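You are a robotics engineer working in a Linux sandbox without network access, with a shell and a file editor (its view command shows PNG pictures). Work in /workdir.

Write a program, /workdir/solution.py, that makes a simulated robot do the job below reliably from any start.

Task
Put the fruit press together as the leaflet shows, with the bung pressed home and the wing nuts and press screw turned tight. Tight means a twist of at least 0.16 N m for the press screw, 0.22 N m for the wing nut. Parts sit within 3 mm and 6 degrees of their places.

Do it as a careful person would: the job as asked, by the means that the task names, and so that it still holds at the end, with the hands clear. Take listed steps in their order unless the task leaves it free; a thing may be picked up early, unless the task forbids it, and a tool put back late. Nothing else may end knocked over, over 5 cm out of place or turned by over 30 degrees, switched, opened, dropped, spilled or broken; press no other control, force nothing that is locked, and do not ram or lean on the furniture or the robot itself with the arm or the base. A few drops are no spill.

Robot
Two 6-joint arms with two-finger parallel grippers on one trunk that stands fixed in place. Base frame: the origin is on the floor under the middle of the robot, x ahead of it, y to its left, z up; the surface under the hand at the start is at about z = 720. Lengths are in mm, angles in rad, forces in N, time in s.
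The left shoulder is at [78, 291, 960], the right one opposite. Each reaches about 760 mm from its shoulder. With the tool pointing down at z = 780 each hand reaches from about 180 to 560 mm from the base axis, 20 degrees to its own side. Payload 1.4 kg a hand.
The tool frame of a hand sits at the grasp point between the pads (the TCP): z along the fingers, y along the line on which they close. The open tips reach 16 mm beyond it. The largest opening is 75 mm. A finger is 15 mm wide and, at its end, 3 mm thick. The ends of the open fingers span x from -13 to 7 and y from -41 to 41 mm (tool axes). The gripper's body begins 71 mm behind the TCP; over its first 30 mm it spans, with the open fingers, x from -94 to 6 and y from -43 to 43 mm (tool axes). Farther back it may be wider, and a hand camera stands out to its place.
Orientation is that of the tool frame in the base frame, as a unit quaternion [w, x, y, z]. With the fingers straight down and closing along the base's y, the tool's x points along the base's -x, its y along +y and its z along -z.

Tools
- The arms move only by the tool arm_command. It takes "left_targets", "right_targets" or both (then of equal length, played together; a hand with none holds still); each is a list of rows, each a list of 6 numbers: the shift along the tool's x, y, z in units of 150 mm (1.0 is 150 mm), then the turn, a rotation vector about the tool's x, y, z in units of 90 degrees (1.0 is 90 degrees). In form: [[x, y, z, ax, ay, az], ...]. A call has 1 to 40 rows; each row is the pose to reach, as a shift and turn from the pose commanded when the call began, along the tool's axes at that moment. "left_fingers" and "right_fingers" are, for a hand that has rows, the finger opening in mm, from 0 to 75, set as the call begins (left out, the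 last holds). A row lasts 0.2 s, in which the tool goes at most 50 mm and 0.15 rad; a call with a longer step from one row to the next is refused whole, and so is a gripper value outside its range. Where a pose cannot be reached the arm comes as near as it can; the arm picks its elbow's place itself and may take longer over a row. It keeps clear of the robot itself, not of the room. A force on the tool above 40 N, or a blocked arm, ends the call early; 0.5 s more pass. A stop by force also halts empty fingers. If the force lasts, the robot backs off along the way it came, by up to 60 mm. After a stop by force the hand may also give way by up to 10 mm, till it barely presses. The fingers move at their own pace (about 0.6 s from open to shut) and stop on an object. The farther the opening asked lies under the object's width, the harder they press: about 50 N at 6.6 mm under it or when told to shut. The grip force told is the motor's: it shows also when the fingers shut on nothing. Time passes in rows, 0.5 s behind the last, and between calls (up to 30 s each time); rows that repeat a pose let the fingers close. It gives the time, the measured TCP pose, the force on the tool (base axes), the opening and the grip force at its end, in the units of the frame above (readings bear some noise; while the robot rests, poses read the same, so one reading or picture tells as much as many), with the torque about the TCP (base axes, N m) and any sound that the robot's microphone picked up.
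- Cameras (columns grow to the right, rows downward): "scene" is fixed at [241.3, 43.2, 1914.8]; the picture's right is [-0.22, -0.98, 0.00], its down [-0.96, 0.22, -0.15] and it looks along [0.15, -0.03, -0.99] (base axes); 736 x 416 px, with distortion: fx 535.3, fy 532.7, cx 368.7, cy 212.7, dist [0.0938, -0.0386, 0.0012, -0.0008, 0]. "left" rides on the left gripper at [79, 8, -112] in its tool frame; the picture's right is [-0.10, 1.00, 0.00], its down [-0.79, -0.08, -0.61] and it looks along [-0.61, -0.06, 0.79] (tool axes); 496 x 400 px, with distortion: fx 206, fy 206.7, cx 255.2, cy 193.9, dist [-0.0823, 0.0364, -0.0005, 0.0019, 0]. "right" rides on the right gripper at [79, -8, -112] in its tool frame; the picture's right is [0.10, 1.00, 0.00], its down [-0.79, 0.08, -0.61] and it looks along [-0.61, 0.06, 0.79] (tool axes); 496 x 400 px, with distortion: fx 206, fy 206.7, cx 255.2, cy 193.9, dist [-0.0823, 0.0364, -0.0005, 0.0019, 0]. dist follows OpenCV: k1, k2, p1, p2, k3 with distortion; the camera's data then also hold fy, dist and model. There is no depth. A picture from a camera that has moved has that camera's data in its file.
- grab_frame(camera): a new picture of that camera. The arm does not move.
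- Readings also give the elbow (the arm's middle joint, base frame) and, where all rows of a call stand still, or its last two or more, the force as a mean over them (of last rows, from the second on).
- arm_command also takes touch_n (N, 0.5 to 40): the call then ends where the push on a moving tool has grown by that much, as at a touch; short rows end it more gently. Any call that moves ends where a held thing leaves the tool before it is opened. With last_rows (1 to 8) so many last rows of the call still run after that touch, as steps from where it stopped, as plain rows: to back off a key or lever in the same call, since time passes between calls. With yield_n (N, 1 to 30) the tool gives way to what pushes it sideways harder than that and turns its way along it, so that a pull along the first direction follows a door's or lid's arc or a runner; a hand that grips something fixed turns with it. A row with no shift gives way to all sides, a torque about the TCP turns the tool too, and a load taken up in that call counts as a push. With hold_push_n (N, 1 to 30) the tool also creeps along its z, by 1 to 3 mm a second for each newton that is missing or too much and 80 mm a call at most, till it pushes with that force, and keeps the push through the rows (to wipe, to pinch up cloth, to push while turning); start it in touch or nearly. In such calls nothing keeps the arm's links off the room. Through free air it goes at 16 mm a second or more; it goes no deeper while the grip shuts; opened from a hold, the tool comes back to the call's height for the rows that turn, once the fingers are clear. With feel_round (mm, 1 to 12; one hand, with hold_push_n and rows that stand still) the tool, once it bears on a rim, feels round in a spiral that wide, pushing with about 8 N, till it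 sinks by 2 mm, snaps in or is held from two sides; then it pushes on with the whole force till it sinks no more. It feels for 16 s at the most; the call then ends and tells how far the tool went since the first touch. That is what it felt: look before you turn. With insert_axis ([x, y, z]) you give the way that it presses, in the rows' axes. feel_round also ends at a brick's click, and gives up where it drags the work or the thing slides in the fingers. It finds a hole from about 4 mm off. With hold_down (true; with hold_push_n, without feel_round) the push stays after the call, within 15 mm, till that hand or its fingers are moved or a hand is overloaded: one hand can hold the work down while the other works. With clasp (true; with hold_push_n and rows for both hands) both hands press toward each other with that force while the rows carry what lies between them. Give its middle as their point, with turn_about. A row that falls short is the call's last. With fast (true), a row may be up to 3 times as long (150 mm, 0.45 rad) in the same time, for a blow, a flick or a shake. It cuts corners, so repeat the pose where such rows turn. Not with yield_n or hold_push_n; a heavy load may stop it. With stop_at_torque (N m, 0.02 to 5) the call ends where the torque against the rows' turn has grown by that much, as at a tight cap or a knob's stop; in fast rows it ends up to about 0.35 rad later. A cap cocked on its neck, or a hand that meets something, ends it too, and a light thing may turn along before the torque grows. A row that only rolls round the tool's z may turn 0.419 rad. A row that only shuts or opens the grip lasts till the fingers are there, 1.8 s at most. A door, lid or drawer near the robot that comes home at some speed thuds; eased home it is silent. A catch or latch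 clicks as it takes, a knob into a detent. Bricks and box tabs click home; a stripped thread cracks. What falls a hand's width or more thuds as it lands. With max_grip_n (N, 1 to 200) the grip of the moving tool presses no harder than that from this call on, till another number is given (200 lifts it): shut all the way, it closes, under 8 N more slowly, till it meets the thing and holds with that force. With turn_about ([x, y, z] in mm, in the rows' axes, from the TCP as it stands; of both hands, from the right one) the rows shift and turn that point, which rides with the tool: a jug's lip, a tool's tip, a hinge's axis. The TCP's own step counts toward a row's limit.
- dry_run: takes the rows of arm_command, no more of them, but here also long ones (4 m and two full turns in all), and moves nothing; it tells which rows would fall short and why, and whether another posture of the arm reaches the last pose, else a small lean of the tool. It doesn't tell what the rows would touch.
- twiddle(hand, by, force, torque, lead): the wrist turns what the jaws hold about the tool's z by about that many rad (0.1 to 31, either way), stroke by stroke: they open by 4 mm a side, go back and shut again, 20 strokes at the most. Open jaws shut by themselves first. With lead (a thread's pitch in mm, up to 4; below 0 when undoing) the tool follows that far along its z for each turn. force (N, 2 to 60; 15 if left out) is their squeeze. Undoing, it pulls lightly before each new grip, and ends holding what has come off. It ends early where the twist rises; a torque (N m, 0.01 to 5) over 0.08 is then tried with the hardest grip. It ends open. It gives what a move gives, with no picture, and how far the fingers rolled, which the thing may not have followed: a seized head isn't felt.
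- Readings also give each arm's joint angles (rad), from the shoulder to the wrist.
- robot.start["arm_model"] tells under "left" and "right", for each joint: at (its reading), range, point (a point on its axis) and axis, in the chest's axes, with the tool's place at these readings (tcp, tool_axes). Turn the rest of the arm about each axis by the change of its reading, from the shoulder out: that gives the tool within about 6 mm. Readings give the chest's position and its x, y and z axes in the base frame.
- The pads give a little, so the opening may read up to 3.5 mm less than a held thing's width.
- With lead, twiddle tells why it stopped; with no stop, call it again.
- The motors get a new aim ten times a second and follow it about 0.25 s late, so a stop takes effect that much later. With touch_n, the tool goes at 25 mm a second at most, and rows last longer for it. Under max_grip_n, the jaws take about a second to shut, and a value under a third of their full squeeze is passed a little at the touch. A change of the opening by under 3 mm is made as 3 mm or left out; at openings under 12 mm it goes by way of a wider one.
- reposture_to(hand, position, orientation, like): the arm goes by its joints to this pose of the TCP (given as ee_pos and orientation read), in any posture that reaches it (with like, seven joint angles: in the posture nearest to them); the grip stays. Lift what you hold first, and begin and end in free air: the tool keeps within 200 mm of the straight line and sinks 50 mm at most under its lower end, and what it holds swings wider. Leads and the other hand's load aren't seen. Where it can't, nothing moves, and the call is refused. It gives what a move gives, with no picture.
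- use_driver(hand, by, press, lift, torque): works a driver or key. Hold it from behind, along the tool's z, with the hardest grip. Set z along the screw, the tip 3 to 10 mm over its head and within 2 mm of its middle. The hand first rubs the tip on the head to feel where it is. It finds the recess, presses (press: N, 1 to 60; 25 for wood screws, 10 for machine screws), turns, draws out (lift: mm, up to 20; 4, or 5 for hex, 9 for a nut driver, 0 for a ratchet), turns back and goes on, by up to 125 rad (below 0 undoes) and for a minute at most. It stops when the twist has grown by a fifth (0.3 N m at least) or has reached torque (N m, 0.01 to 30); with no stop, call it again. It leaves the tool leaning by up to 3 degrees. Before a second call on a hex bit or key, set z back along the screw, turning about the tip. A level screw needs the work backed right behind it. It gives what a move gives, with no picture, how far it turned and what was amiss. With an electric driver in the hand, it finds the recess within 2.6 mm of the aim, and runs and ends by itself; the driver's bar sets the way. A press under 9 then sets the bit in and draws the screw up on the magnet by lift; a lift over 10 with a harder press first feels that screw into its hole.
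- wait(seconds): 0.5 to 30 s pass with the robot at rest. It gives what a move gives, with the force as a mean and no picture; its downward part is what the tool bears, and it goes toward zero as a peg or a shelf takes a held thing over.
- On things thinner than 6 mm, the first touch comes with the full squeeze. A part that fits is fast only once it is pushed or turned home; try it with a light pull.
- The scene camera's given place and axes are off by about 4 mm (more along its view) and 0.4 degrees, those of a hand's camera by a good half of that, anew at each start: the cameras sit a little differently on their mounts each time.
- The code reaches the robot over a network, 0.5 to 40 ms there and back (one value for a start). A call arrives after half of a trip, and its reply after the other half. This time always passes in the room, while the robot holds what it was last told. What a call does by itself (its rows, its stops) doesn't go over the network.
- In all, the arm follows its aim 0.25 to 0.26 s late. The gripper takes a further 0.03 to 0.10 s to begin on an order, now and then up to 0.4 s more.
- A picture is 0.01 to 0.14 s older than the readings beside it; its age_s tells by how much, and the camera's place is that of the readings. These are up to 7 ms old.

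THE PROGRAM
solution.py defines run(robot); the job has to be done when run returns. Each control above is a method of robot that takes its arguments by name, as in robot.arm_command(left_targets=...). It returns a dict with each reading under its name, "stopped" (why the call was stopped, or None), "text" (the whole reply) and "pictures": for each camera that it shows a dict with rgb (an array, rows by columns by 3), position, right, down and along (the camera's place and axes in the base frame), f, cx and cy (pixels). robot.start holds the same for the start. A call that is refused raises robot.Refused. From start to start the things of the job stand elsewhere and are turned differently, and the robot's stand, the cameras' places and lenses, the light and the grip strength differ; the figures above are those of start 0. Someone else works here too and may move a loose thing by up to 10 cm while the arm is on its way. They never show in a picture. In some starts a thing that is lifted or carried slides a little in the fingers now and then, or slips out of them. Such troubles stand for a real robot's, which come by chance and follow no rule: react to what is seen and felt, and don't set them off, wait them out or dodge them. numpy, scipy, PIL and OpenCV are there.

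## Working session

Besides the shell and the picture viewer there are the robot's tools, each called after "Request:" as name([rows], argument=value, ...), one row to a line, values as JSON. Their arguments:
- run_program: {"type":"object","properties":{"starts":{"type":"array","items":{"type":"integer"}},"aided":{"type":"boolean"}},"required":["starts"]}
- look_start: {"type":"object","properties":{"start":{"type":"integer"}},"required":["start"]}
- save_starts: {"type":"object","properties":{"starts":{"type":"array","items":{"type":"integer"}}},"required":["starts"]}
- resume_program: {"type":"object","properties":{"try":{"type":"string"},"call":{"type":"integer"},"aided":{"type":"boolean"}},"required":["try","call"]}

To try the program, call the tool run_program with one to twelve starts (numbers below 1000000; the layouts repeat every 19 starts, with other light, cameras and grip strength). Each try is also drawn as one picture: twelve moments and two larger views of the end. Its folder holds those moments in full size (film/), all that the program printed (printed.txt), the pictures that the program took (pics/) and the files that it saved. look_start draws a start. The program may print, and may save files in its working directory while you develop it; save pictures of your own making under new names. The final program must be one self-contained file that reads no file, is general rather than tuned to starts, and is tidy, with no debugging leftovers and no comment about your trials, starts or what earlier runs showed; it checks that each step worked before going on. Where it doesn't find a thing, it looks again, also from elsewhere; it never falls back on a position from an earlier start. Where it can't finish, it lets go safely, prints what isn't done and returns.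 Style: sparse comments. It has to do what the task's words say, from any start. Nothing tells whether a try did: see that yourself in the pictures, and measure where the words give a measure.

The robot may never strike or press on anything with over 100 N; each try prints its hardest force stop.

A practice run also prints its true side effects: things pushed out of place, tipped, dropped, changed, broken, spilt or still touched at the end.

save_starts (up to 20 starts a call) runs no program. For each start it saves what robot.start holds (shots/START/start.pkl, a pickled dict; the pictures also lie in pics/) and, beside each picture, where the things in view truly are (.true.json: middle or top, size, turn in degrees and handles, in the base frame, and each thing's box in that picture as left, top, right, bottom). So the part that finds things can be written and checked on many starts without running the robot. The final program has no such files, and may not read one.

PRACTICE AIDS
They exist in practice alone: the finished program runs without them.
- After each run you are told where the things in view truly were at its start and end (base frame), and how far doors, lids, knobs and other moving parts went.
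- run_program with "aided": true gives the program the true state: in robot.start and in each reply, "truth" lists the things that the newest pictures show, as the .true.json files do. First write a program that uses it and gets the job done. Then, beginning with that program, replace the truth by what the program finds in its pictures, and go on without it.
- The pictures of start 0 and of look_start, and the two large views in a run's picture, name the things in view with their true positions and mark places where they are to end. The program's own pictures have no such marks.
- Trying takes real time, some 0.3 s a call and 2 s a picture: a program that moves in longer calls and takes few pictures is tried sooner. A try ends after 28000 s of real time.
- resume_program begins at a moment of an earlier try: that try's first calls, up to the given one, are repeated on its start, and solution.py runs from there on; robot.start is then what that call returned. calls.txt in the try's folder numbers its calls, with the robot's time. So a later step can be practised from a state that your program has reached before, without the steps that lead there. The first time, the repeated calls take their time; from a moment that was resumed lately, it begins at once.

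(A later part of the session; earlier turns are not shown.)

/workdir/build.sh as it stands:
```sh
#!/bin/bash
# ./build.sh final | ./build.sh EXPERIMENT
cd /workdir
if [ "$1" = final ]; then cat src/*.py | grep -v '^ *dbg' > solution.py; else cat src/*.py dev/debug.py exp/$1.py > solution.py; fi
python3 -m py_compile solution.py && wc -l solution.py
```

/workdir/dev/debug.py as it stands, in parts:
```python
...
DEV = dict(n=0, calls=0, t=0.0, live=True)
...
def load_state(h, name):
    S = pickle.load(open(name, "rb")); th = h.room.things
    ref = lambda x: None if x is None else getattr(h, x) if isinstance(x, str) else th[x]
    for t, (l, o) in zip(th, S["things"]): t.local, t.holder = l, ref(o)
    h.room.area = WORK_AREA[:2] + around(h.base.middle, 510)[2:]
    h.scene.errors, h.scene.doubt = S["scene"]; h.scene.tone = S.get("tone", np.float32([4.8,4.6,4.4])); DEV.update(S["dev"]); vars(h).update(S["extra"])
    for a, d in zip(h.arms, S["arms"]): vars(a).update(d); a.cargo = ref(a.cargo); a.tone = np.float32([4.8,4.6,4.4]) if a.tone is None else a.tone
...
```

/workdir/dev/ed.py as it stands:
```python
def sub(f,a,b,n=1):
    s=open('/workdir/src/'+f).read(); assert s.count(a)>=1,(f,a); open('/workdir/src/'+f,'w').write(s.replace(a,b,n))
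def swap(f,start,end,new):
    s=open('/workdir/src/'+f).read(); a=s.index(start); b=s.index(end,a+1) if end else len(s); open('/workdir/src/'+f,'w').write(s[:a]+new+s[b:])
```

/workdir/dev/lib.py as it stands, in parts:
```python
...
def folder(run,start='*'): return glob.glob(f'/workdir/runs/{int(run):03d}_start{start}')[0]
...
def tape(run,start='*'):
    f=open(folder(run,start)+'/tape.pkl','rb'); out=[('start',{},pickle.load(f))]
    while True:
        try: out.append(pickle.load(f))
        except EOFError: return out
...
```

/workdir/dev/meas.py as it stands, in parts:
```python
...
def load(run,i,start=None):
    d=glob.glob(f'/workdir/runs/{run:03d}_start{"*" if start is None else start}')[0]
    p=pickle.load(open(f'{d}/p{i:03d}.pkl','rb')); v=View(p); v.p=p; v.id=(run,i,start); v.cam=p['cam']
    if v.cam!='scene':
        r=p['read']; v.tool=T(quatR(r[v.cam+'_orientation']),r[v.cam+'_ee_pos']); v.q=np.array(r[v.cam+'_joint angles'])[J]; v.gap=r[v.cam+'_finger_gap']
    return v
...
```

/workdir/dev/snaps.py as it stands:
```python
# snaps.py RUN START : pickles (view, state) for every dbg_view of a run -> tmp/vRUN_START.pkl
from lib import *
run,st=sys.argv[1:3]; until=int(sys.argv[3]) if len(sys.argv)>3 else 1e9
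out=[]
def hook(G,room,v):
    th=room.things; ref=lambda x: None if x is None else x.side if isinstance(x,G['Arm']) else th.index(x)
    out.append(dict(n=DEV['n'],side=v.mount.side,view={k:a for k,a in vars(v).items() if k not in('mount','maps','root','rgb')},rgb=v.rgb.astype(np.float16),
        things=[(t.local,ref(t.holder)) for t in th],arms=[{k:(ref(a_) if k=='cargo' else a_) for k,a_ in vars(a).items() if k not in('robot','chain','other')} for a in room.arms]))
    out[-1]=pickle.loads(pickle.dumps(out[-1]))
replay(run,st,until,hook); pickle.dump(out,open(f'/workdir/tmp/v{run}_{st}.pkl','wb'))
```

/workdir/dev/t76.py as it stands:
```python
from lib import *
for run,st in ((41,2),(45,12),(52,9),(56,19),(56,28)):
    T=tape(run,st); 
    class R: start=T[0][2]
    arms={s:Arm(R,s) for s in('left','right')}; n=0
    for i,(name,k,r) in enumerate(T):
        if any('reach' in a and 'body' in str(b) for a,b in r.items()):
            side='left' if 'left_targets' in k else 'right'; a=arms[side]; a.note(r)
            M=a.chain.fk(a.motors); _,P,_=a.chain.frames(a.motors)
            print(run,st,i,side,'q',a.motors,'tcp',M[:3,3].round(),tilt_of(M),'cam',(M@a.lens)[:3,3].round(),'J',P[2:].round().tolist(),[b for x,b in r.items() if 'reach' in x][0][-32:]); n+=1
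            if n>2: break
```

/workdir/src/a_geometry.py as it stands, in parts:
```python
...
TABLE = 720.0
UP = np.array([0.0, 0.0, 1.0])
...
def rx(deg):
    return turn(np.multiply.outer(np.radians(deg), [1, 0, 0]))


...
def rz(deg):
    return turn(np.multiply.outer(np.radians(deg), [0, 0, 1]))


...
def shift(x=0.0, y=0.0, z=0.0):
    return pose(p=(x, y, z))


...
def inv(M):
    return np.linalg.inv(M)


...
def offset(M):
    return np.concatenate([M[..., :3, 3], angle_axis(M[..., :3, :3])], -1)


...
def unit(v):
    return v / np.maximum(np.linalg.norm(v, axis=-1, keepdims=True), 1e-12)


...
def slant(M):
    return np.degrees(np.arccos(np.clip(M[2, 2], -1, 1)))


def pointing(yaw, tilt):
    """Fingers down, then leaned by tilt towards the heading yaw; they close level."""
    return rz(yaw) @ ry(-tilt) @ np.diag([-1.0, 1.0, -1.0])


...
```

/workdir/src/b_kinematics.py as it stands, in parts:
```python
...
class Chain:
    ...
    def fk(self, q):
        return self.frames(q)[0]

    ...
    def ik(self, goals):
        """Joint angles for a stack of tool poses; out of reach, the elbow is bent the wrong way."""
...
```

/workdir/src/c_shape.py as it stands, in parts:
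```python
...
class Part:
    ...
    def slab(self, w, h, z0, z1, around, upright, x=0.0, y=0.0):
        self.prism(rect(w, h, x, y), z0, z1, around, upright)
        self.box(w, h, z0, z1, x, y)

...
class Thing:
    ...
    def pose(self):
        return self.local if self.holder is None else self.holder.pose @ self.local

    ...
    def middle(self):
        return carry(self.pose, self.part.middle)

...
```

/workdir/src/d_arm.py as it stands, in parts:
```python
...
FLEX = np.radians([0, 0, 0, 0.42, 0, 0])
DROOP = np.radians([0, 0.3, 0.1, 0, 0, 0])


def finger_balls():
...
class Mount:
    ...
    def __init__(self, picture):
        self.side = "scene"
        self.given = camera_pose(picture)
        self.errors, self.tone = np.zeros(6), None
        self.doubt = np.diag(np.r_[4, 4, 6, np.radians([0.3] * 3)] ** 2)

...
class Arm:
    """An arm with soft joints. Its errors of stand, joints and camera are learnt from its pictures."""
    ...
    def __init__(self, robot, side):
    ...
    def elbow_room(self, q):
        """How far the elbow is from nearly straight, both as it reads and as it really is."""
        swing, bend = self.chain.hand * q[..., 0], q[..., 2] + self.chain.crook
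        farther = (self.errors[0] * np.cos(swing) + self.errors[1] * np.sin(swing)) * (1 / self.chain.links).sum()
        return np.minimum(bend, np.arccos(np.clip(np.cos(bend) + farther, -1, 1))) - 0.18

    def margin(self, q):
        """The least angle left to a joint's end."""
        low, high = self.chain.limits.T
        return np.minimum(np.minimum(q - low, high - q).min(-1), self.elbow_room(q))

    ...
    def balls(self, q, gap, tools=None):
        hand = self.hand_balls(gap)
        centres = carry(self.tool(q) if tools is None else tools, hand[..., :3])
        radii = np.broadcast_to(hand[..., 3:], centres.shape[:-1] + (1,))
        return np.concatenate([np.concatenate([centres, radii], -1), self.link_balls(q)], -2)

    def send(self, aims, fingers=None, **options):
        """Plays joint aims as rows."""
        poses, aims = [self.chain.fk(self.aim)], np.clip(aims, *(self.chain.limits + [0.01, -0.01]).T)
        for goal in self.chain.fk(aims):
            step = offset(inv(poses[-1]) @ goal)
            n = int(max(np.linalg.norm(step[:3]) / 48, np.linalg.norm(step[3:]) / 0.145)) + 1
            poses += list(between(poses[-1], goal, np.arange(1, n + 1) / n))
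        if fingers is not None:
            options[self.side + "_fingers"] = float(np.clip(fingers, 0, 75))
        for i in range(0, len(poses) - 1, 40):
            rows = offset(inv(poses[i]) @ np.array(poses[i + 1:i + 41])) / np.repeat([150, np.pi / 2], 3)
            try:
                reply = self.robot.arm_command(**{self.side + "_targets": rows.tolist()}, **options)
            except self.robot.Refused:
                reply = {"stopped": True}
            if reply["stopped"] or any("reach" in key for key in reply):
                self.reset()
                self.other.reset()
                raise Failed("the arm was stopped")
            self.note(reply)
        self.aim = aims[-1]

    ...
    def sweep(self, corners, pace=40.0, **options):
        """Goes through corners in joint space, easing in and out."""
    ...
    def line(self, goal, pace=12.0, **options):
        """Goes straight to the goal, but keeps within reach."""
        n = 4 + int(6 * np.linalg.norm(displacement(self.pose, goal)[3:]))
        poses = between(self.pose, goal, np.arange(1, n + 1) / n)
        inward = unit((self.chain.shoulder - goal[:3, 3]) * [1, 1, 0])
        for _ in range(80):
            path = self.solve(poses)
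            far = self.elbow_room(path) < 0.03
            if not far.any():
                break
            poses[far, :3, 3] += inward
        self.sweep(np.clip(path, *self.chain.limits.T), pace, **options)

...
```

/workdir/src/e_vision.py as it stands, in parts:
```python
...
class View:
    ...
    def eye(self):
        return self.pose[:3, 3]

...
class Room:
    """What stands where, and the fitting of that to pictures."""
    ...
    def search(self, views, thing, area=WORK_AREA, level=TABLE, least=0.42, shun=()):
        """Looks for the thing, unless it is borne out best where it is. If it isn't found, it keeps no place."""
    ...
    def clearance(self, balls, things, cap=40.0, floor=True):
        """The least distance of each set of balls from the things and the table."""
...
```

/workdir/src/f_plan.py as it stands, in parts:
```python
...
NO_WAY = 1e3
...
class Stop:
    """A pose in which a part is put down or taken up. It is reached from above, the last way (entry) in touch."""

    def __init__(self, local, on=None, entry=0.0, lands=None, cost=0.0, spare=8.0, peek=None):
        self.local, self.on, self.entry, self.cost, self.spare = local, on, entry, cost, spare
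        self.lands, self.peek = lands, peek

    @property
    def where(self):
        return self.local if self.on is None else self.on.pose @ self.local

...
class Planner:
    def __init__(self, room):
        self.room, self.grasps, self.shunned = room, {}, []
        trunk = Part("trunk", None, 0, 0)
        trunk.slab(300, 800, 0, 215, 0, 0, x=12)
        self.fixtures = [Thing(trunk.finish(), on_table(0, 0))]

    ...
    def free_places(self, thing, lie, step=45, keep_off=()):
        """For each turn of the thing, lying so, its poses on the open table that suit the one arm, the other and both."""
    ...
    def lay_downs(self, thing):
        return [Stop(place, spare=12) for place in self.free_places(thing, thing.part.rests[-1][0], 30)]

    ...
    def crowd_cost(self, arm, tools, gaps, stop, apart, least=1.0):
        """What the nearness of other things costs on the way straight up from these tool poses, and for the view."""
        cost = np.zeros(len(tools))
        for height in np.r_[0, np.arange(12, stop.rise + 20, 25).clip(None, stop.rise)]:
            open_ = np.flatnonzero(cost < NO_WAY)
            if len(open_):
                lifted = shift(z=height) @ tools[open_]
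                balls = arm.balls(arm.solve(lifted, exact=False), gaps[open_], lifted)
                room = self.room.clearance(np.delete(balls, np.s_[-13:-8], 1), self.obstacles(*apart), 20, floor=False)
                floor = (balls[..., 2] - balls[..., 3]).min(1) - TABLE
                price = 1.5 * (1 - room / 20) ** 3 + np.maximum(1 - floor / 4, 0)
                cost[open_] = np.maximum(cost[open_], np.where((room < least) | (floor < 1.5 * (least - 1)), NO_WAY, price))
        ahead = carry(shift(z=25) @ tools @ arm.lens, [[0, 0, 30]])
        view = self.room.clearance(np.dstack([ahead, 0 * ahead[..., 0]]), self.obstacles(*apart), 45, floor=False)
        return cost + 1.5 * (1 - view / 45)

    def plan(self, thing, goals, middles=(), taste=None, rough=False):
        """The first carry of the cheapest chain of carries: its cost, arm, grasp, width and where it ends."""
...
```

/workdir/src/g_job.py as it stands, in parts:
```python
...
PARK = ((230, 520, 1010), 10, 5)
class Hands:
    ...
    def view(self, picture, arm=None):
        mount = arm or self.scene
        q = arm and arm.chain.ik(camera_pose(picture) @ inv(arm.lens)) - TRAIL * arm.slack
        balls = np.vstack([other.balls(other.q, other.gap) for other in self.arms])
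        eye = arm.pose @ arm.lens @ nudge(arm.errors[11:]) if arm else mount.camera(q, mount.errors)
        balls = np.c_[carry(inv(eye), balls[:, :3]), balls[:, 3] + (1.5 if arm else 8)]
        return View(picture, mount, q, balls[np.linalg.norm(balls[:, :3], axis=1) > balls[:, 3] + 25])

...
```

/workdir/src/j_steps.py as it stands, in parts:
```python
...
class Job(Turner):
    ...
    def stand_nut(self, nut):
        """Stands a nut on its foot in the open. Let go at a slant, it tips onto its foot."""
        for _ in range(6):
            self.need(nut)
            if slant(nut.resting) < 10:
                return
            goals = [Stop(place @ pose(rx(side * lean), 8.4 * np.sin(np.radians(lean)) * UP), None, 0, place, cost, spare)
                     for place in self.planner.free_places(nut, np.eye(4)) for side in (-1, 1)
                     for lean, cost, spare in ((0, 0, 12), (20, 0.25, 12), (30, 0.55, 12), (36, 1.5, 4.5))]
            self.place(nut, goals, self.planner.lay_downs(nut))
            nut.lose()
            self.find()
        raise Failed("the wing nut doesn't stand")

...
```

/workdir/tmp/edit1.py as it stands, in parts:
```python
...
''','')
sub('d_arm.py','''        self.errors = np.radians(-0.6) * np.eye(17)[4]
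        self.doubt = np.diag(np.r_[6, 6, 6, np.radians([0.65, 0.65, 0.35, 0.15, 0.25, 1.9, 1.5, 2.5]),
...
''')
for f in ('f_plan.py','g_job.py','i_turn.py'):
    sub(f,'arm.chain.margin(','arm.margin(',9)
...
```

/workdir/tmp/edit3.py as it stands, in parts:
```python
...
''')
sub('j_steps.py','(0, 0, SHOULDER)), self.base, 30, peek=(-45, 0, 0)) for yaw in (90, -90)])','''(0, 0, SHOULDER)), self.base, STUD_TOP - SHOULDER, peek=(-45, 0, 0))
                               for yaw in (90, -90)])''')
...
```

```bash
cd /workdir/dev; sed -i 's/(52,9),//' t76.py; python3 t76.py 2>&1 | tail -5; cat > ../exp/e13.py <<'EOF'

def run(robot):
    arms = [Arm(robot, s) for s in ("left", "right")]
    arms[0].other, arms[1].other = arms[1], arms[0]
    for a in arms:
        a.sweep([a.chain.ik(pose(pointing(a.sign * PARK[1], PARK[2]), np.multiply(PARK[0], [1, a.sign, 1])))])
    rng, out = np.random.default_rng(1), []
    t0 = time.time()
    while len(out) < 360 and time.time() - t0 < 500:
        a = arms[len(out) % 2]
        M = pose(rz(rng.uniform(-180, 180)) @ rx(rng.uniform(-40, 40)) @ pointing(0, rng.uniform(-40, 55)),
                 (rng.uniform(330, 450), a.sign * rng.uniform(-280, 560), 725 + 330 * rng.uniform() ** 2))
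        goals = pose(p=np.outer(np.arange(36) * -6.0, [1, 0, 0])) @ M
        q = a.chain.ik(goals)
        ok = np.cumprod(a.margin(q) > 0.05).sum()
        if ok < 12: continue
        B = a.balls(q[ok - 1], 20.0)
        B = B[:-13].tolist() + B[-8:].tolist()
        if min(b[0] - b[3] for b in B) > 150: continue
        goals, q = goals[:ok], q[:ok]
        lead = a.chain.fk(np.linspace(a.aim, q[0], 5)[1:-1])
        rows = offset(inv(a.chain.fk(a.aim)) @ np.r_[lead, goals]) / np.repeat([150, np.pi / 2], 3)
        try:
            r = robot.dry_run(**{a.side + "_targets": rows.tolist()})
        except robot.Refused as e:
            print("refused", e); continue
        out.append((a.side, q, {k: v for k, v in r.items() if k != "pictures"}))
        if len(out) < 4: print(ok, r["text"][:900])
    pickle.dump((robot.start, out), open("probe.pkl", "wb"))
    print(len(out), time.time() - t0)
EOF
cd ..; ./build.sh e13
```

```text
56 19 600 right q [1.1  1.12 1.47 1.1  2.59 1.09] tcp [311. -72. 742.] (hd -3 tilt 42) cam [178. -45. 768.] J [[176.0, -70.0, 1075.0], [257.0, 90.0, 897.0], [254.0, 85.0, 813.0], [261.0, 33.0, 818.0]] dy; short by 5.0 mm and 0.0 rad)
56 19 605 right q [1.1  1.12 1.47 1.11 2.59 1.09] tcp [311. -73. 743.] (hd -3 tilt 41) cam [178. -46. 768.] J [[177.0, -70.0, 1075.0], [258.0, 89.0, 897.0], [255.0, 84.0, 813.0], [262.0, 32.0, 818.0]] y; short by 13.0 mm and 0.0 rad)
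56 19 610 right q [1.1  1.12 1.47 1.11 2.59 1.09] tcp [311. -73. 743.] (hd -3 tilt 41) cam [178. -46. 768.] J [[177.0, -70.0, 1075.0], [258.0, 89.0, 897.0], [255.0, 84.0, 813.0], [262.0, 32.0, 818.0]] y; short by 12.0 mm and 0.0 rad)
56 28 610 left q [ 0.73  0.43  2.49 -0.08  2.1   1.08] tcp [311. 142. 741.] (hd 24 tilt 34) cam [190. 100. 789.] J [[157.0, 213.0, 1200.0], [240.0, 139.0, 973.0], [284.0, 99.0, 914.0], [275.0, 131.0, 873.0]] dy; short by 7.0 mm and 0.0 rad)
56 28 635 right q [ 0.56  0.86  2.72 -1.33  2.28 -0.79] tcp [ 377. -256.  749.] (hd 42 tilt 29) cam [ 253. -303.  788.] J [[246.0, -183.0, 1133.0], [204.0, -209.0, 886.0], [274.0, -165.0, 870.0], [283.0, -186.0, 823.0]] dy; short by 4.0 mm and 0.0 rad)
2757 solution.py
```

Request:
run_program(starts=[19])

```text
start 19: the program ran to its end; ended at 7 s after 362 calls; force stops 0; side effects: none; picture: runs/057_start19/film.png
truly, at the start (base frame, mm): strainer disc middle [441.0, 482.0, 730.0], turned 161.0 degrees; basket cage middle [520.0, 337.0, 756.0], turned -175.0 degrees; stave middle [496.0, -82.0, 773.0], turned 0.0 degrees; stave middle [496.0, -124.0, 773.0], turned 0.0 degrees; stave middle [496.0, -166.0, 773.0], turned 0.0 degrees; stave middle [496.0, -208.0, 773.0], turned 0.0 degrees; stave middle [540.0, -82.0, 773.0], turned 0.0 degrees; stave middle [540.0, -124.0, 773.0], turned 0.0 degrees; stave middle [540.0, -166.0, 773.0], turned 0.0 degrees; stave middle [540.0, -208.0, 773.0], turned 0.0 degrees; stave middle [584.0, -82.0, 773.0], turned 0.0 degrees; stave middle [584.0, -124.0, 773.0], turned 0.0 degrees; stave middle [584.0, -166.0, 773.0], turned 0.0 degrees; stave middle [584.0, -208.0, 773.0], turned 0.0 degrees; press ram middle [365.0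, 327.0, 764.0], turned 0.0 degrees; cross beam middle [363.0, 99.0, 733.0], turned -90.0 degrees
truly, at the end (base frame, mm): strainer disc middle [441.0, 482.0, 730.0], turned 161.0 degrees; basket cage middle [520.0, 337.0, 756.0], turned -175.0 degrees; stave middle [496.0, -82.0, 773.0], turned 0.0 degrees; stave middle [496.0, -124.0, 773.0], turned 0.0 degrees; stave middle [496.0, -166.0, 773.0], turned 0.0 degrees; stave middle [496.0, -208.0, 773.0], turned 0.0 degrees; stave middle [540.0, -82.0, 773.0], turned 0.0 degrees; stave middle [540.0, -124.0, 773.0], turned 0.0 degrees; stave middle [540.0, -166.0, 773.0], turned 0.0 degrees; stave middle [540.0, -208.0, 773.0], turned 0.0 degrees; stave middle [584.0, -82.0, 773.0], turned 0.0 degrees; stave middle [584.0, -124.0, 773.0], turned 0.0 degrees; stave middle [584.0, -166.0, 773.0], turned 0.0 degrees; stave middle [584.0, -208.0, 773.0], turned 0.0 degrees; press ram middle [365.0, 327.0, 764.0], turned 0.0 degrees; cross beam middle [363.0, 99.0, 733.0], turned -90.0 degrees
36 left hand would fall short: row 21, 22, 23, 24, 25, 26, 27, 28, 29, 30, 31, 32, 33, 34, 35, 36, 37, 38, 39 (row 21: the arm would meet the robot's body; short by 6.0 mm and 0.0 rad; no clear posture reaches the last pose from here)
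36 every row is in reach
30 every row is in reach
360 38.82689619064331
```

```bash
cd /workdir/dev; cat > t77.py <<'EOF'
from lib import *
import re
start,out=pickle.load(open(folder(57,19)+'/probe.pkl','rb'))
class R: pass
R.start=start
arms={s:Arm(R,s) for s in('left','right')}
for a in arms.values(): a.errors=a.errors*0
from collections import Counter
print(Counter(re.sub(r'[\d.]+','#',re.sub(r'short: row [\d, ]+','',o[2]['text']))[:110] for o in out).most_common(12))
hit=[];free=[]
for side,q,r in out:
    a=arms[side]; m=re.search(r"\(row (\d+): the arm would meet the robot's body",r['text'])
    def B(q):
        b=a.balls(q,75.0,a.chain.fk(q)); return b
    if m and int(m[1])>4:
        k=int(m[1])-4; b=B(q[k]); j=np.arange(len(b)); j=np.r_[j[:-13],j[-9:]]
        i=j[np.argmin(b[j,0]-b[j,3])]; hit.append((*b[i],len(b)-i,side,a.chain.fk(q[k])[:3,3]))
    elif 'every' in r['text']:
        b=B(q[-1]); j=np.arange(len(b)); j=np.r_[j[:-13],j[-9:]]
        i=j[np.argmin(b[j,0]-b[j,3])]; free.append((*b[i],len(b)-i))
print(len(hit),len(free))
for h in sorted(hit,key=lambda h:h[2])[::3]: print('x-r %.0f y %.0f z %.0f r %.0f idx %d'%(h[0]-h[3],h[1],h[2],h[3],h[4]),h[5],h[6].round())
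EOF
python3 t77.py
```

```text
[('every row is in reach', 168), ("left hand would fall (row #: the arm would meet the robot's body; short by # mm and # rad; no clear posture re", 98), ("right hand would fall (row #: the arm would meet the robot's body; short by # mm and # rad; no clear posture r", 94)]
192 168
x-r 148 y 94 z 712 r 1 idx 85 right [182. 116. 727.]
x-r 150 y -320 z 734 r 1 idx 85 right [ 193. -324.  729.]
x-r 130 y 130 z 743 r 1 idx 85 left [158. 160. 729.]
x-r 112 y -392 z 758 r 17 idx 14 right [ 241. -486.  725.]
x-r 113 y -142 z 767 r 17 idx 14 right [267. -91. 734.]
x-r 147 y 269 z 778 r 17 idx 14 left [299. 317. 736.]
x-r 153 y 189 z 789 r 17 idx 14 left [284. 264. 726.]
x-r 157 y -249 z 830 r 15 idx 93 right [ 234. -342.  792.]
x-r 155 y -118 z 843 r 17 idx 14 right [ 249. -174.  728.]
x-r 156 y 248 z 848 r 17 idx 14 left [265. 225. 732.]
x-r 153 y 113 z 861 r 17 idx 14 left [230. 161. 732.]
x-r 151 y 32 z 871 r 17 idx 14 left [202.  57. 727.]
x-r 135 y 320 z 895 r 17 idx 14 left [174. 373. 756.]
x-r 116 y -194 z 906 r 42 idx 4 right [ 306. -179.  725.]
x-r 117 y 264 z 911 r 42 idx 4 left [294. 339. 738.]
x-r 118 y 404 z 917 r 42 idx 4 left [297. 460. 725.]
x-r -166 y 449 z 1023 r 42 idx 9 left [186. 197. 899.]
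x-r 130 y 72 z 1082 r 42 idx 9 left [ 216. -223.  727.]
x-r -165 y 228 z 1111 r 42 idx 9 left [202. 232. 956.]
x-r 109 y 89 z 1120 r 42 idx 9 left [267. -76. 733.]
x-r 133 y 110 z 1130 r 42 idx 9 left [250.  45. 757.]
x-r 105 y 105 z 1139 r 42 idx 9 left [224. -61. 760.]
x-r 109 y -122 z 1153 r 42 idx 9 right [ 290. -111.  728.]
x-r 137 y 140 z 1154 r 42 idx 9 left [276.  58. 756.]
x-r 109 y 125 z 1156 r 42 idx 9 left [264. 171. 756.]
x-r 103 y 126 z 1159 r 42 idx 9 left [301. -76. 745.]
x-r 120 y 148 z 1167 r 42 idx 9 left [229. 227. 796.]
x-r 91 y -135 z 1170 r 42 idx 9 right [217.  21. 812.]
x-r 130 y -163 z 1172 r 42 idx 9 right [300.  29. 733.]
x-r 30 y 470 z 1177 r 42 idx 9 left [192. 466. 732.]
x-r -48 y -393 z 1187 r 42 idx 9 right [ 221. -201.  858.]
x-r 114 y 187 z 1191 r 42 idx 9 left [266. 172. 759.]
x-r 124 y -198 z 1192 r 42 idx 9 right [272. -35. 758.]
x-r 141 y -222 z 1192 r 42 idx 9 right [ 203. -136.  810.]
x-r 127 y 210 z 1194 r 42 idx 9 left [297. 113. 725.]
x-r 112 y 394 z 1199 r 42 idx 9 left [195. 451. 763.]
x-r 134 y -236 z 1199 r 42 idx 9 right [ 305. -124.  736.]
x-r 142 y 339 z 1200 r 42 idx 9 left [224. 337. 725.]
x-r 117 y -382 z 1201 r 42 idx 9 right [ 311. -373.  756.]
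x-r 128 y -235 z 1201 r 42 idx 9 right [ 182. -255.  855.]
x-r 120 y -228 z 1202 r 42 idx 9 right [198. -32. 800.]
x-r -30 y -361 z 1205 r 42 idx 9 right [ 209. -224.  864.]
x-r 127 y -262 z 1206 r 42 idx 9 right [ 266. -124.  760.]
x-r -51 y 296 z 1209 r 42 idx 9 left [222. 250. 839.]
x-r 108 y -252 z 1211 r 42 idx 9 right [272. -97. 770.]
x-r -35 y 276 z 1212 r 42 idx 9 left [153. 338. 924.]
x-r -33 y 283 z 1213 r 42 idx 9 left [231. 353. 821.]
x-r 83 y -234 z 1214 r 42 idx 9 right [ 199. -243.  795.]
x-r 51 y 386 z 1214 r 42 idx 9 left [164. 546. 774.]
x-r 98 y -284 z 1217 r 42 idx 9 right [ 218. -293.  743.]
x-r 82 y -254 z 1217 r 42 idx 9 right [ 227. -214.  741.]
x-r -2 y -327 z 1218 r 42 idx 9 right [ 273. -194.  845.]
x-r 89 y -280 z 1219 r 42 idx 9 right [ 291. -166.  773.]
x-r 82 y 318 z 1220 r 42 idx 9 left [267. 254. 815.]
x-r 14 y 279 z 1221 r 42 idx 9 left [165. 359. 913.]
x-r 45 y 249 z 1221 r 42 idx 9 left [183.  -1. 848.]
x-r 11 y 306 z 1222 r 42 idx 9 left [274. 199. 826.]
x-r 12 y 302 z 1223 r 42 idx 9 left [193. 349. 901.]
x-r 49 y 271 z 1223 r 42 idx 9 left [294. 179. 793.]
x-r 22 y 301 z 1223 r 42 idx 9 left [276. 366. 783.]
x-r 26 y 289 z 1224 r 42 idx 9 left [244. 170. 795.]
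x-r 31 y 291 z 1224 r 42 idx 9 left [310. 138. 814.]
x-r 26 y -324 z 1224 r 42 idx 9 right [ 241. -464.  833.]
x-r 36 y -291 z 1224 r 42 idx 9 right [ 315. -131.  835.]
```

```bash
cd /workdir/dev; cat >> t77.py <<'EOF'
print('----')
h=Room(list(arms.values())); pl=Planner(h)
rows=[]
for side,q,r in out:
    a=arms[side]; m=re.search(r"\(row (\d+): the arm would meet the robot's body",r['text'])
    k=int(m[1])-4 if m else len(q)-1
    if k<0: continue
    b=a.balls(q[k],75.0,a.chain.fk(q[k])); j=np.arange(len(b)); j=np.r_[j[:-13],j[-8:]]
    c=h.clearance(b[j][:,None],pl.fixtures,200,floor=False); i=j[c.argmin()]
    rows.append((bool(m),c.min(),len(b)-i,*b[i]))
rows=np.array(rows)
for name,sel in (('cam',rows[:,2]==14),('links',rows[:,2]<14),('hand',rows[:,2]>14)):
    for hit in (1,0):
        s=rows[sel&(rows[:,0]==hit)]; print(name,hit,len(s),np.percentile(s[:,1],[0,10,25,50,75,90,100]) if len(s) else '')
s=rows[(rows[:,0]==1)&(rows[:,1]>0)]; print(s.round())
s=rows[(rows[:,0]==0)&(rows[:,1]<-15)]; print(s.round())
EOF
python3 t77.py | sed -n '/----/,$p'
```

```text
----
cam 1 80 [-70.89 -44.93 -14.19  -7.69  -4.3   -2.15  45.54]
cam 0 42 [-67.   -45.95 -27.9   -2.58  26.52  87.47 127.65]
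links 1 19 [-46.4  -43.76 -41.34 -32.4  -19.37 -11.49   3.29]
links 0 22 [-49.21 -38.37 -27.46  -3.67  12.33  24.07  36.85]
hand 1 93 [-52.31 -34.49 -20.8   -9.55  -4.22  -0.93  26.07]
hand 0 104 [-41.56 -11.77  -0.27  36.46  62.98  91.62 142.27]
[[   1.    2.   93.  178.  406.  847.   15.]
 [   1.    5.   15.  175. -403.  826.    8.]
 [   1.   15.   14.  153.  432.  871.   17.]
 [   1.   46.   14.  119. -322.  998.   17.]
 [   1.   15.   90.  179.  424.  845.   15.]
 [   1.    3.    1.  201.  423.  911.   42.]
 [   1.   19.   16.  185. -413.  940.    8.]
 [   1.    6.  103.  166.  300.  947.    7.]
 [   1.    0.  103.  169. -400.  806.    7.]
 [   1.   26.   90.  176.  439.  812.   15.]
 [   1.    1.   14.  173. -414.  852.   17.]]
[[   0.  -33.    4.  171. -282.  916.   42.]
 [   0.  -24.   14.  155.  -81.  878.   17.]
 [   0.  -36.    4.  168.  314.  915.   42.]
 [   0.  -42.   85.  122.  -43.  893.    1.]
 [   0.  -22.   14.   89.  -59.  930.   17.]
 [   0.  -28.   14.  105.   70.  924.   17.]
 [   0.  -46.   14.  133.   67.  894.   17.]
 [   0.  -24.   47.  149. -279.  913.   11.]
 [   0.  -38.   80.  126.    0.  898.    2.]
 [   0.  -44.   14.  135.   -2.  900.   17.]
 [   0.  -50.   14.  129.  183.  879.   17.]
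 [   0.  -27.   14.  103. -390.  921.   17.]
 [   0.  -39.    4.  162. -397.  938.   42.]
 [   0.  -31.   14.  108. -174.  921.   17.]
 [   0.  -41.   14.  126.  265.  744.   17.]
 [   0.  -19.   65.  146.  355.  916.    3.]
 [   0.  -28.   14.  151. -270.  917.   17.]
 [   0.  -28.   14.  151. -332.  919.   17.]
 [   0.  -49.    4.  155. -380.  909.   42.]
 [   0.  -15.   42.  162.  -84.  917.   15.]
 [   0.  -20.    4.  181. -291.  945.   42.]
 [   0.  -30.    4.  174. -298.  923.   42.]
 [   0.  -63.   14.   54.  152.  889.   17.]
 [   0.  -39.   93.  138.  -22.  890.   15.]
 [   0.  -25.   47.  148.  369.  916.   11.]
 [   0.  -67.   14.  112.  -46.  879.   17.]
 [   0.  -22.   97.  151.  164.  920.   11.]
 [   0.  -39.    4.  165.  350.  904.   42.]
 [   0.  -22.   14.  152. -199.  930.   17.]
 [   0.  -55.   14.  124. -253.  889.   17.]]
```

```bash
cd /workdir; awk -F/ '$1>=594 && $1<=660' runs/056_start28/log.txt | grep -v 'weigh\|alike\| try ' | cut -c1-200
```

```text
594/123 989   gap 37.70 40 [ 0.88 -1.31  1.23]
597/124 996   in hand [-0.37 -0.71 -0.61  0.36  1.38  0.24] 0.45 0.46 69
598/124 999   settled [ 0.12  1.76 -0.09]
600/124 1002 STOPPED stopped in row 4 (left hand): the held thing left the tool; the commanded pose is now the measured one []
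604/124 1006 FAILED the arm was stopped 
609/124 1018   back out 24
610/124 1020 STOPPED None ["row 4 (row 4: the arm would meet the robot's body; short by 7.0 mm and 0.0 rad)"]
614/124 1024 FAILED the arm was stopped 
615/124 1026 plan wing nut 2.76 carries 1 left tilts (hd 24 tilt 34) (hd 90 tilt -35) width 40 to [340.0 130.4 722.9 yaw 0.0 slant 20.0]
617/125 1029   camera [-0.98 -0.47  0.65] [-0.05  0.07  0.1 ] 300.78 256.90 wing nut[341.3 158.5 729.6 yaw -66.7 slant 88.8]
617/125 1029   spot wing nut[343.6 166.6 720.0 yaw 23.2 slant 0.0] 0.63 85 0.46
617/125 1029 FAILED the wing nut lies otherwise 
617/125 1029 SAVE 16 cross beam
617/125 1029 plan wing nut 4.85 carries 1 right tilts (hd 15 tilt 25) (hd 45 tilt 25) width 11 to [400.0 -269.6 724.9 yaw 45.0 slant 36.0]
620/126 1037   camera [-1.53 -1.09  1.25] [ 0.05 -0.08 -0.11] 451.22 394.81 wing nut[359.8 -265.2 728.8 yaw 15.3 slant 90.0]
620/126 1037   spot wing nut[359.8 -265.2 728.8 yaw 15.3 slant 90.0] 0.75 81 0.79
622/127 1040   camera [-1.39 -0.23  0.39] [ 0.03 -0.03 -0.07] 261.94 260.05 wing nut[359.8 -264.9 728.8 yaw 16.4 slant 90.0]
622/127 1040   spot wing nut[359.9 -264.9 728.9 yaw 16.2 slant 90.0] 0.74 75 0.54
625/127 1045   at grasp [0.57 0.41 0.94]
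626/127 1046   gap 10.20 11 [0.95 1.29 0.95]
629/128 1052   in hand [-0.5  -0.11 -0.18  0.02  0.53 -0.45] 0.56 0.63 43
630/128 1055   settled [-0.42 -0.17 -1.31]
634/128 1060   back out 24
635/128 1062 STOPPED None ["row 4 (row 4: the arm would meet the robot's body; short by 4.0 mm and 0.0 rad)"]
639/128 1065 FAILED the arm was stopped 
640/128 1068 SAVE 17 cross beam
640/128 1068 plan cross beam 2.50 carries 1 right tilts (hd 98 tilt 35) (hd 90 tilt 35) width 32 to [494.8 -39.7 874.4 yaw 90.3 slant 0.0]
642/129 1072   camera [ 0.16 -0.7  -0.19] [-0.11 -0.06  0.  ] 398.48 372.66 cross beam[354.2 -90.0 720.2 yaw 98.2 slant 0.0]
642/129 1072   spot cross beam[354.2 -90.0 720.2 yaw 98.2 slant 0.0] 0.87 84 0.19
644/130 1075   camera [ 0.16 -2.16 -0.45] [-0.14  0.12  0.12] 266.29 267.24 cross beam[353.7 -91.1 720.2 yaw 98.2 slant 0.0]
644/130 1075   spot cross beam[353.7 -91.1 720.2 yaw 98.2 slant 0.0] 0.82 96 0.40
647/130 1079   at grasp [0.67 0.15 0.47]
648/130 1081   gap 31.90 32 [-0.81  0.73  0.09]
651/131 1086   camera [ 0.38 -1.52 -1.93] [-0.27  0.06  0.08] 116.39 195.79 {}
651/131 1086   in hand [ 0.39  0.3  -0.93 -0.12 -0.13 -0.03] 0.83 0.83 99
654/132 1089   camera [-0.44 -1.45 -2.83] [-0.36  0.18  0.19] 107.31 109.06 {}
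654/132 1089   in hand [ 0.05 -0.38  0.09  0.14 -0.03 -0.07] 0.84 0.84 99
654/132 1089   off [-1.72 -1.02  0.45]
657/132 1093   settled [0.09 0.02 1.1 ]
658/132 1095   lower 22.90 [ -0.12  -0.57 -21.83] [ 4.1  2.2 -3. ]
659/132 1097   lower 1.83 [-0.11  0.31 -1.03] [-0.5 -0.1 -2.3]
```

```bash
cd /workdir; cat > tmp/e.py <<'EOF'
from ed import *
sub('d_arm.py','''DROOP = np.radians([0, 0.3, 0.1, 0, 0, 0])
''','''DROOP = np.radians([0, 0.3, 0.1, 0, 0, 0])
TRUNK = np.array([162.0, 440.0, 935.0])
''')
sub('d_arm.py','''    def send(self, aims''','''    def trunk_room(self, q):
        """How far the hand and the forearm keep from the robot's trunk, as the controller reckons it."""
        balls = np.delete(self.balls(q, self.gap, self.chain.fk(q)), np.s_[-13:-8], -2)
        return ((np.abs(balls[..., :3]) - TRUNK).max(-1) - balls[..., 3]).min(-1)

    def send(self, aims''')
sub('d_arm.py','''        """Goes straight to the goal, but keeps within reach."""''','''        """Goes straight to the goal, but keeps within reach and off the trunk."""''')
sub('d_arm.py','''            far = self.elbow_room(path) < 0.03
            if not far.any():
                break
            poses[far, :3, 3] += inward
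''','''            far, near = self.elbow_room(path) < 0.03, self.trunk_room(path) < 0
            if not (far | near).any():
                break
            poses[far, :3, 3] += inward
            poses[near, 0, 3] += 1
''')
sub('f_plan.py','''        trunk.slab(300, 800, 0, 215, 0, 0, x=12)
''','''        trunk.slab(*2 * (TRUNK[:2] + 9), 0, TRUNK[2] - TABLE, 0, 0)
''')
sub('f_plan.py','''    def __init__(self, local, on=None, entry=0.0, lands=None, cost=0.0, spare=8.0, peek=None):
        self.local, self.on, self.entry, self.cost, self.spare = local, on, entry, cost, spare
        self.lands, self.peek = lands, peek
''','''    def __init__(self, local, on=None, entry=0.0, lands=None, cost=0.0, spare=8.0, peek=None, back=0.0):
        self.local, self.on, self.entry, self.cost, self.spare = local, on, entry, cost, spare
        self.lands, self.peek, self.back = lands, peek, back
''')
sub('f_plan.py','''        """What the nearness of other things costs on the way straight up from these tool poses, and for the view."""
        cost = np.zeros(len(tools))
        for height in np.r_[0, np.arange(12, stop.rise + 20, 25).clip(None, stop.rise)]:
            open_ = np.flatnonzero(cost < NO_WAY)
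            if len(open_):
                lifted = shift(z=height) @ tools[open_]
''','''        """What the nearness of other things costs on the way back and up from these tool poses, and for the view."""
        cost, heights = np.zeros(len(tools)), np.r_[0, np.arange(12, stop.rise + 20, 25).clip(None, stop.rise)]
        for back, height in itertools.product(np.unique([0, stop.back]), heights):
            open_ = np.flatnonzero(cost < NO_WAY)
            if len(open_):
                lifted = pose(p=height * UP - back * unit(tools[open_, :3, 2] * [1, 1, 0])) @ tools[open_]
''')
sub('j_steps.py','''            goals = [Stop(place @ pose(rx(side * lean), 8.4 * np.sin(np.radians(lean)) * UP), None, 0, place, cost, spare)
''','''            goals = [Stop(place @ pose(rx(side * lean), 8.4 * np.sin(np.radians(lean)) * UP), None, 0, place, cost, spare, back=lean)
''')
EOF
PYTHONPATH=dev python3 tmp/e.py; grep -n "def unit" -A4 src/a_geometry.py; grep -h "back out" runs/05[2-6]*/log.txt | awk '{print $NF}' | sort -n | uniq -c; ls dev | tr '\n' ' '
```

```text
77:def unit(v):
78-    return v / np.maximum(np.linalg.norm(v, axis=-1, keepdims=True), 1e-12)
79-
80-
81-def heading(v):
      1 15
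      4 18
      9 21
      3 24
      3 27
      2 30
      1 33
      1 39
b1.py base0.py brief.sh cams.py debug.py e1.py ed.py f1.py f2.py geo.py j1.py k1.py k2.py k3.py k4.py kin.py l1.py lib.py m1.py m2.py m3.py m4.py m5.py m6.py m7.py m8.py m9.py meas.py meas_old.py mk.py models.py mont.py ov.py p1.py p10.py p2.py p3.py p4.py p5.py p6.py p7.py p8.py p9.py part.sh poses5.pkl poses8.pkl r1.py raw.py show.py snaps.py snaps2.py t1.py t2.py t20.py t21.py t22.py t23.py t24.py t3.py t30.py t31.py t32.py t33.py t34.py t40.py t41.py t42.py t43.py t44.py t45.py t46.py t47.py t48.py t49.py t50.py t51.py t52.py t53.py t54.py t55.py t56.py t57.py t58.py t59.py t60.py t61.py t62.py t63.py t64.py t65.py t66.py t67.py t70.py t71.py t72.py t73.py t74.py t75.py t76.py t77.py v1.py v2.py v3.py v4.py v5.py v6.py v7.py vis.py 
```

```bash
cd /workdir; ls runs/*/s15.pkl | tr '\n' ' '; df -h /workdir | tail -1; du -sh runs; cd dev; cat > t78.py <<'EOF'
from lib import *
def anyjob(path):
    d=os.path.dirname(path); st=d.split('start')[1]
    class R: start=pickle.load(open(d+'/tape.pkl' if os.path.exists(d+'/tape.pkl') else '/workdir/shots/%s/start.pkl'%st,'rb'))
    h=Job(R); load_state(h,path); return h
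if __name__=='__main__':
  DEV['quiet']=True
  for path in sys.argv[1:]:
    try: h=anyjob(path)
    except Exception as e: print(path,e); continue
    for nut in h.nuts:
        if not nut.found or slant(nut.resting)<10: continue
        res=[]
        for k in (0,1):
            t0=time.time()
            goals = [Stop(place @ pose(rx(side * lean), 8.4 * np.sin(np.radians(lean)) * UP), None, 0, place, cost, spare, back=lean*k)
                     for place in h.planner.free_places(nut, np.eye(4)) for side in (-1, 1)
                     for lean, cost, spare in ((0, 0, 12), (20, 0.25, 12), (30, 0.55, 12), (36, 1.5, 4.5))]
            p=h.planner.plan(nut,goals,h.planner.lay_downs(nut)); res.append((p and (round(p[0],2),p[1].side[0],p[3],p[4].where[:2,3].round(),round(slant(p[4].where))),round(time.time()-t0)))
        print(path[-22:-8],nut.middle[:2].round(),res,flush=True)
EOF
python3 t78.py ../runs/05[256]*/s15.pkl
```

```text
runs/032_start15/s15.pkl runs/043_start1/s15.pkl runs/043_start2/s15.pkl runs/043_start6/s15.pkl runs/043_start7/s15.pkl runs/044_start15/s15.pkl runs/044_start3/s15.pkl runs/045_start0/s15.pkl runs/045_start4/s15.pkl runs/045_start8/s15.pkl runs/045_start9/s15.pkl runs/046_start12/s15.pkl runs/046_start14/s15.pkl runs/046_start5/s15.pkl runs/046_start8/s15.pkl runs/048_start0/s15.pkl runs/048_start1/s15.pkl runs/048_start2/s15.pkl runs/048_start3/s15.pkl runs/048_start6/s15.pkl runs/052_start10/s15.pkl runs/052_start15/s15.pkl runs/052_start16/s15.pkl runs/052_start7/s15.pkl runs/052_start9/s15.pkl runs/053_start0/s15.pkl runs/053_start13/s15.pkl runs/053_start17/s15.pkl runs/053_start18/s15.pkl runs/053_start4/s15.pkl runs/053_start5/s15.pkl runs/055_start21/s15.pkl runs/055_start22/s15.pkl runs/055_start24/s15.pkl runs/055_start27/s15.pkl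 runs/056_start19/s15.pkl runs/056_start23/s15.pkl runs/056_start26/s15.pkl runs/056_start28/s15.pkl runs/056_start29/s15.pkl runs/056_start30/s15.pkl /dev/vda        252G  6.7G   75G   9% /
4.7G	runs
ns/052_start10 [ 319. -143.] [((np.float64(3.25), 'r', np.int64(40), array([ 340., -110.]), 20), 1), ((np.float64(3.25), 'r', np.int64(40), array([ 340., -110.]), 20), 1)]
ns/052_start10 [ 405. -384.] [((np.float64(4.79), 'r', np.int64(11), array([340., -30.]), 36), 1), ((np.float64(5.13), 'r', np.int64(11), array([340., -30.]), 36), 2)]
ns/052_start15 [ 393. -131.] [((np.float64(4.22), 'r', np.int64(40), array([ 320., -142.]), 30), 1), ((np.float64(5.06), 'l', np.int64(11), array([400., 318.]), 36), 1)]
ns/052_start15 [ 335. -331.] [((np.float64(3.45), 'r', np.int64(40), array([ 320., -162.]), 30), 1), ((np.float64(3.54), 'r', np.int64(40), array([ 400., -282.]), 30), 1)]
ns/052_start16 [ 419. -114.] [((np.float64(3.51), 'r', np.int64(40), array([ 320., -240.]), 30), 1), ((np.float64(4.13), 'r', np.int64(40), array([400., 300.]), 30), 1)]
ns/052_start16 [ 420. -172.] [((np.float64(4.82), 'r', np.int64(11), array([ 380., -220.]), 36), 1), ((np.float64(4.97), 'l', np.int64(11), array([400., 300.]), 36), 2)]
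uns/052_start7 [ 320. -139.] [((np.float64(3.58), 'r', np.int64(40), array([ 320., -148.]), 20), 1), ((np.float64(3.93), 'l', np.int64(40), array([400., 292.]), 20), 1)]
uns/052_start7 [281.  63.] [((np.float64(4.57), 'l', np.int64(11), array([400., 292.]), 36), 2), ((np.float64(4.57), 'l', np.int64(11), array([400., 292.]), 36), 2)]
uns/052_start9 [ 544. -177.] [(None, 1), (None, 1)]
uns/052_start9 [ 363. -274.] [((np.float64(4.84), 'r', np.int64(11), array([ 400., -270.]), 36), 1), ((np.float64(5.04), 'r', np.int64(11), array([400., 290.]), 36), 2)]
ns/055_start21 [436. -84.] [((np.float64(4.68), 'r', np.int64(11), array([380., -50.]), 36), 1), ((np.float64(4.68), 'r', np.int64(11), array([380., -50.]), 36), 1)]
ns/055_start21 [ 437. -368.] [((np.float64(4.43), 'r', np.int64(40), array([ 340., -150.]), 30), 1), ((np.float64(4.44), 'r', np.int64(40), array([ 340., -150.]), 30), 1)]
ns/055_start22 [412. 192.] [((np.float64(5.0), 'l', np.int64(11), array([360., 461.]), 36), 1), ((np.float64(5.0), 'l', np.int64(11), array([360., 461.]), 36), 1)]
ns/055_start22 [ 399. -119.] [((np.float64(4.77), 'l', np.int64(11), array([360., 461.]), 36), 1), ((np.float64(4.8), 'l', np.int64(11), array([360., 461.]), 36), 1)]
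ns/055_start24 [540. -96.] [((np.float64(6.37), 'r', np.int64(11), array([400., 300.]), 36), 1), ((np.float64(6.43), 'r', np.int64(11), array([400., 300.]), 36), 1)]
ns/055_start24 [640. -35.] [(None, 1), (None, 1)]
ns/055_start27 [521. -26.] [(None, 1), (None, 1)]
ns/055_start27 [ 316. -104.] [((np.float64(3.9), 'l', np.int64(40), array([360., 460.]), 30), 1), ((np.float64(3.9), 'l', np.int64(40), array([360., 460.]), 30), 1)]
ns/056_start19 [415.  -2.] [((np.float64(4.94), 'l', np.int64(11), array([360., 461.]), 36), 1), ((np.float64(4.94), 'l', np.int64(11), array([360., 461.]), 36), 1)]
ns/056_start19 [487. -31.] [((np.float64(6.68), 'r', np.int64(11), array([345., -90.]), 90), 1), ((np.float64(6.68), 'r', np.int64(11), array([345., -90.]), 90), 1)]
ns/056_start23 [ 410. -436.] [((np.float64(3.09), 'r', np.int64(40), array([ 380., -199.]), 30), 1), ((np.float64(3.09), 'r', np.int64(40), array([ 380., -199.]), 30), 1)]
ns/056_start23 [ 340. -381.] [((np.float64(2.88), 'r', np.int64(40), array([ 380., -199.]), 20), 1), ((np.float64(2.88), 'r', np.int64(40), array([ 380., -199.]), 20), 1)]
ns/056_start26 [ 318. -139.] [((np.float64(3.24), 'r', np.int64(40), array([ 320., -147.]), 20), 1), ((np.float64(3.53), 'l', np.int64(40), array([400., 293.]), 20), 1)]
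ns/056_start26 [279.  63.] [((np.float64(4.57), 'l', np.int64(11), array([400., 293.]), 36), 1), ((np.float64(4.57), 'l', np.int64(11), array([400., 293.]), 36), 1)]
ns/056_start28 [ 544. -177.] [(None, 0), (None, 0)]
ns/056_start28 [ 363. -275.] [((np.float64(4.85), 'r', np.int64(11), array([ 400., -270.]), 36), 1), ((np.float64(5.04), 'r', np.int64(11), array([400., 290.]), 36), 1)]
ns/056_start29 [ 405. -383.] [((np.float64(4.54), 'r', np.int64(40), array([340., -30.]), 30), 1), ((np.float64(4.54), 'r', np.int64(40), array([340., -30.]), 30), 1)]
ns/056_start29 [ 318. -143.] [((np.float64(3.17), 'r', np.int64(40), array([ 340., -110.]), 20), 1), ((np.float64(3.17), 'r', np.int64(40), array([ 340., -110.]), 20), 1)]
ns/056_start30 [387. 100.] [((np.float64(6.77), 'l', np.int64(40), array([360., 450.]), 90), 2), ((np.float64(6.77), 'l', np.int64(40), array([360., 450.]), 90), 2)]
ns/056_start30 [380. -64.] [((np.float64(4.09), 'r', np.int64(40), array([400., -19.]), 30), 1), ((np.float64(4.09), 'r', np.int64(40), array([ 340., -119.]), 30), 1)]
```

```bash
cd /workdir; rm -f runs/04[0-9]*/tape.pkl; ./build.sh e1
```

```text
2737 solution.py
```

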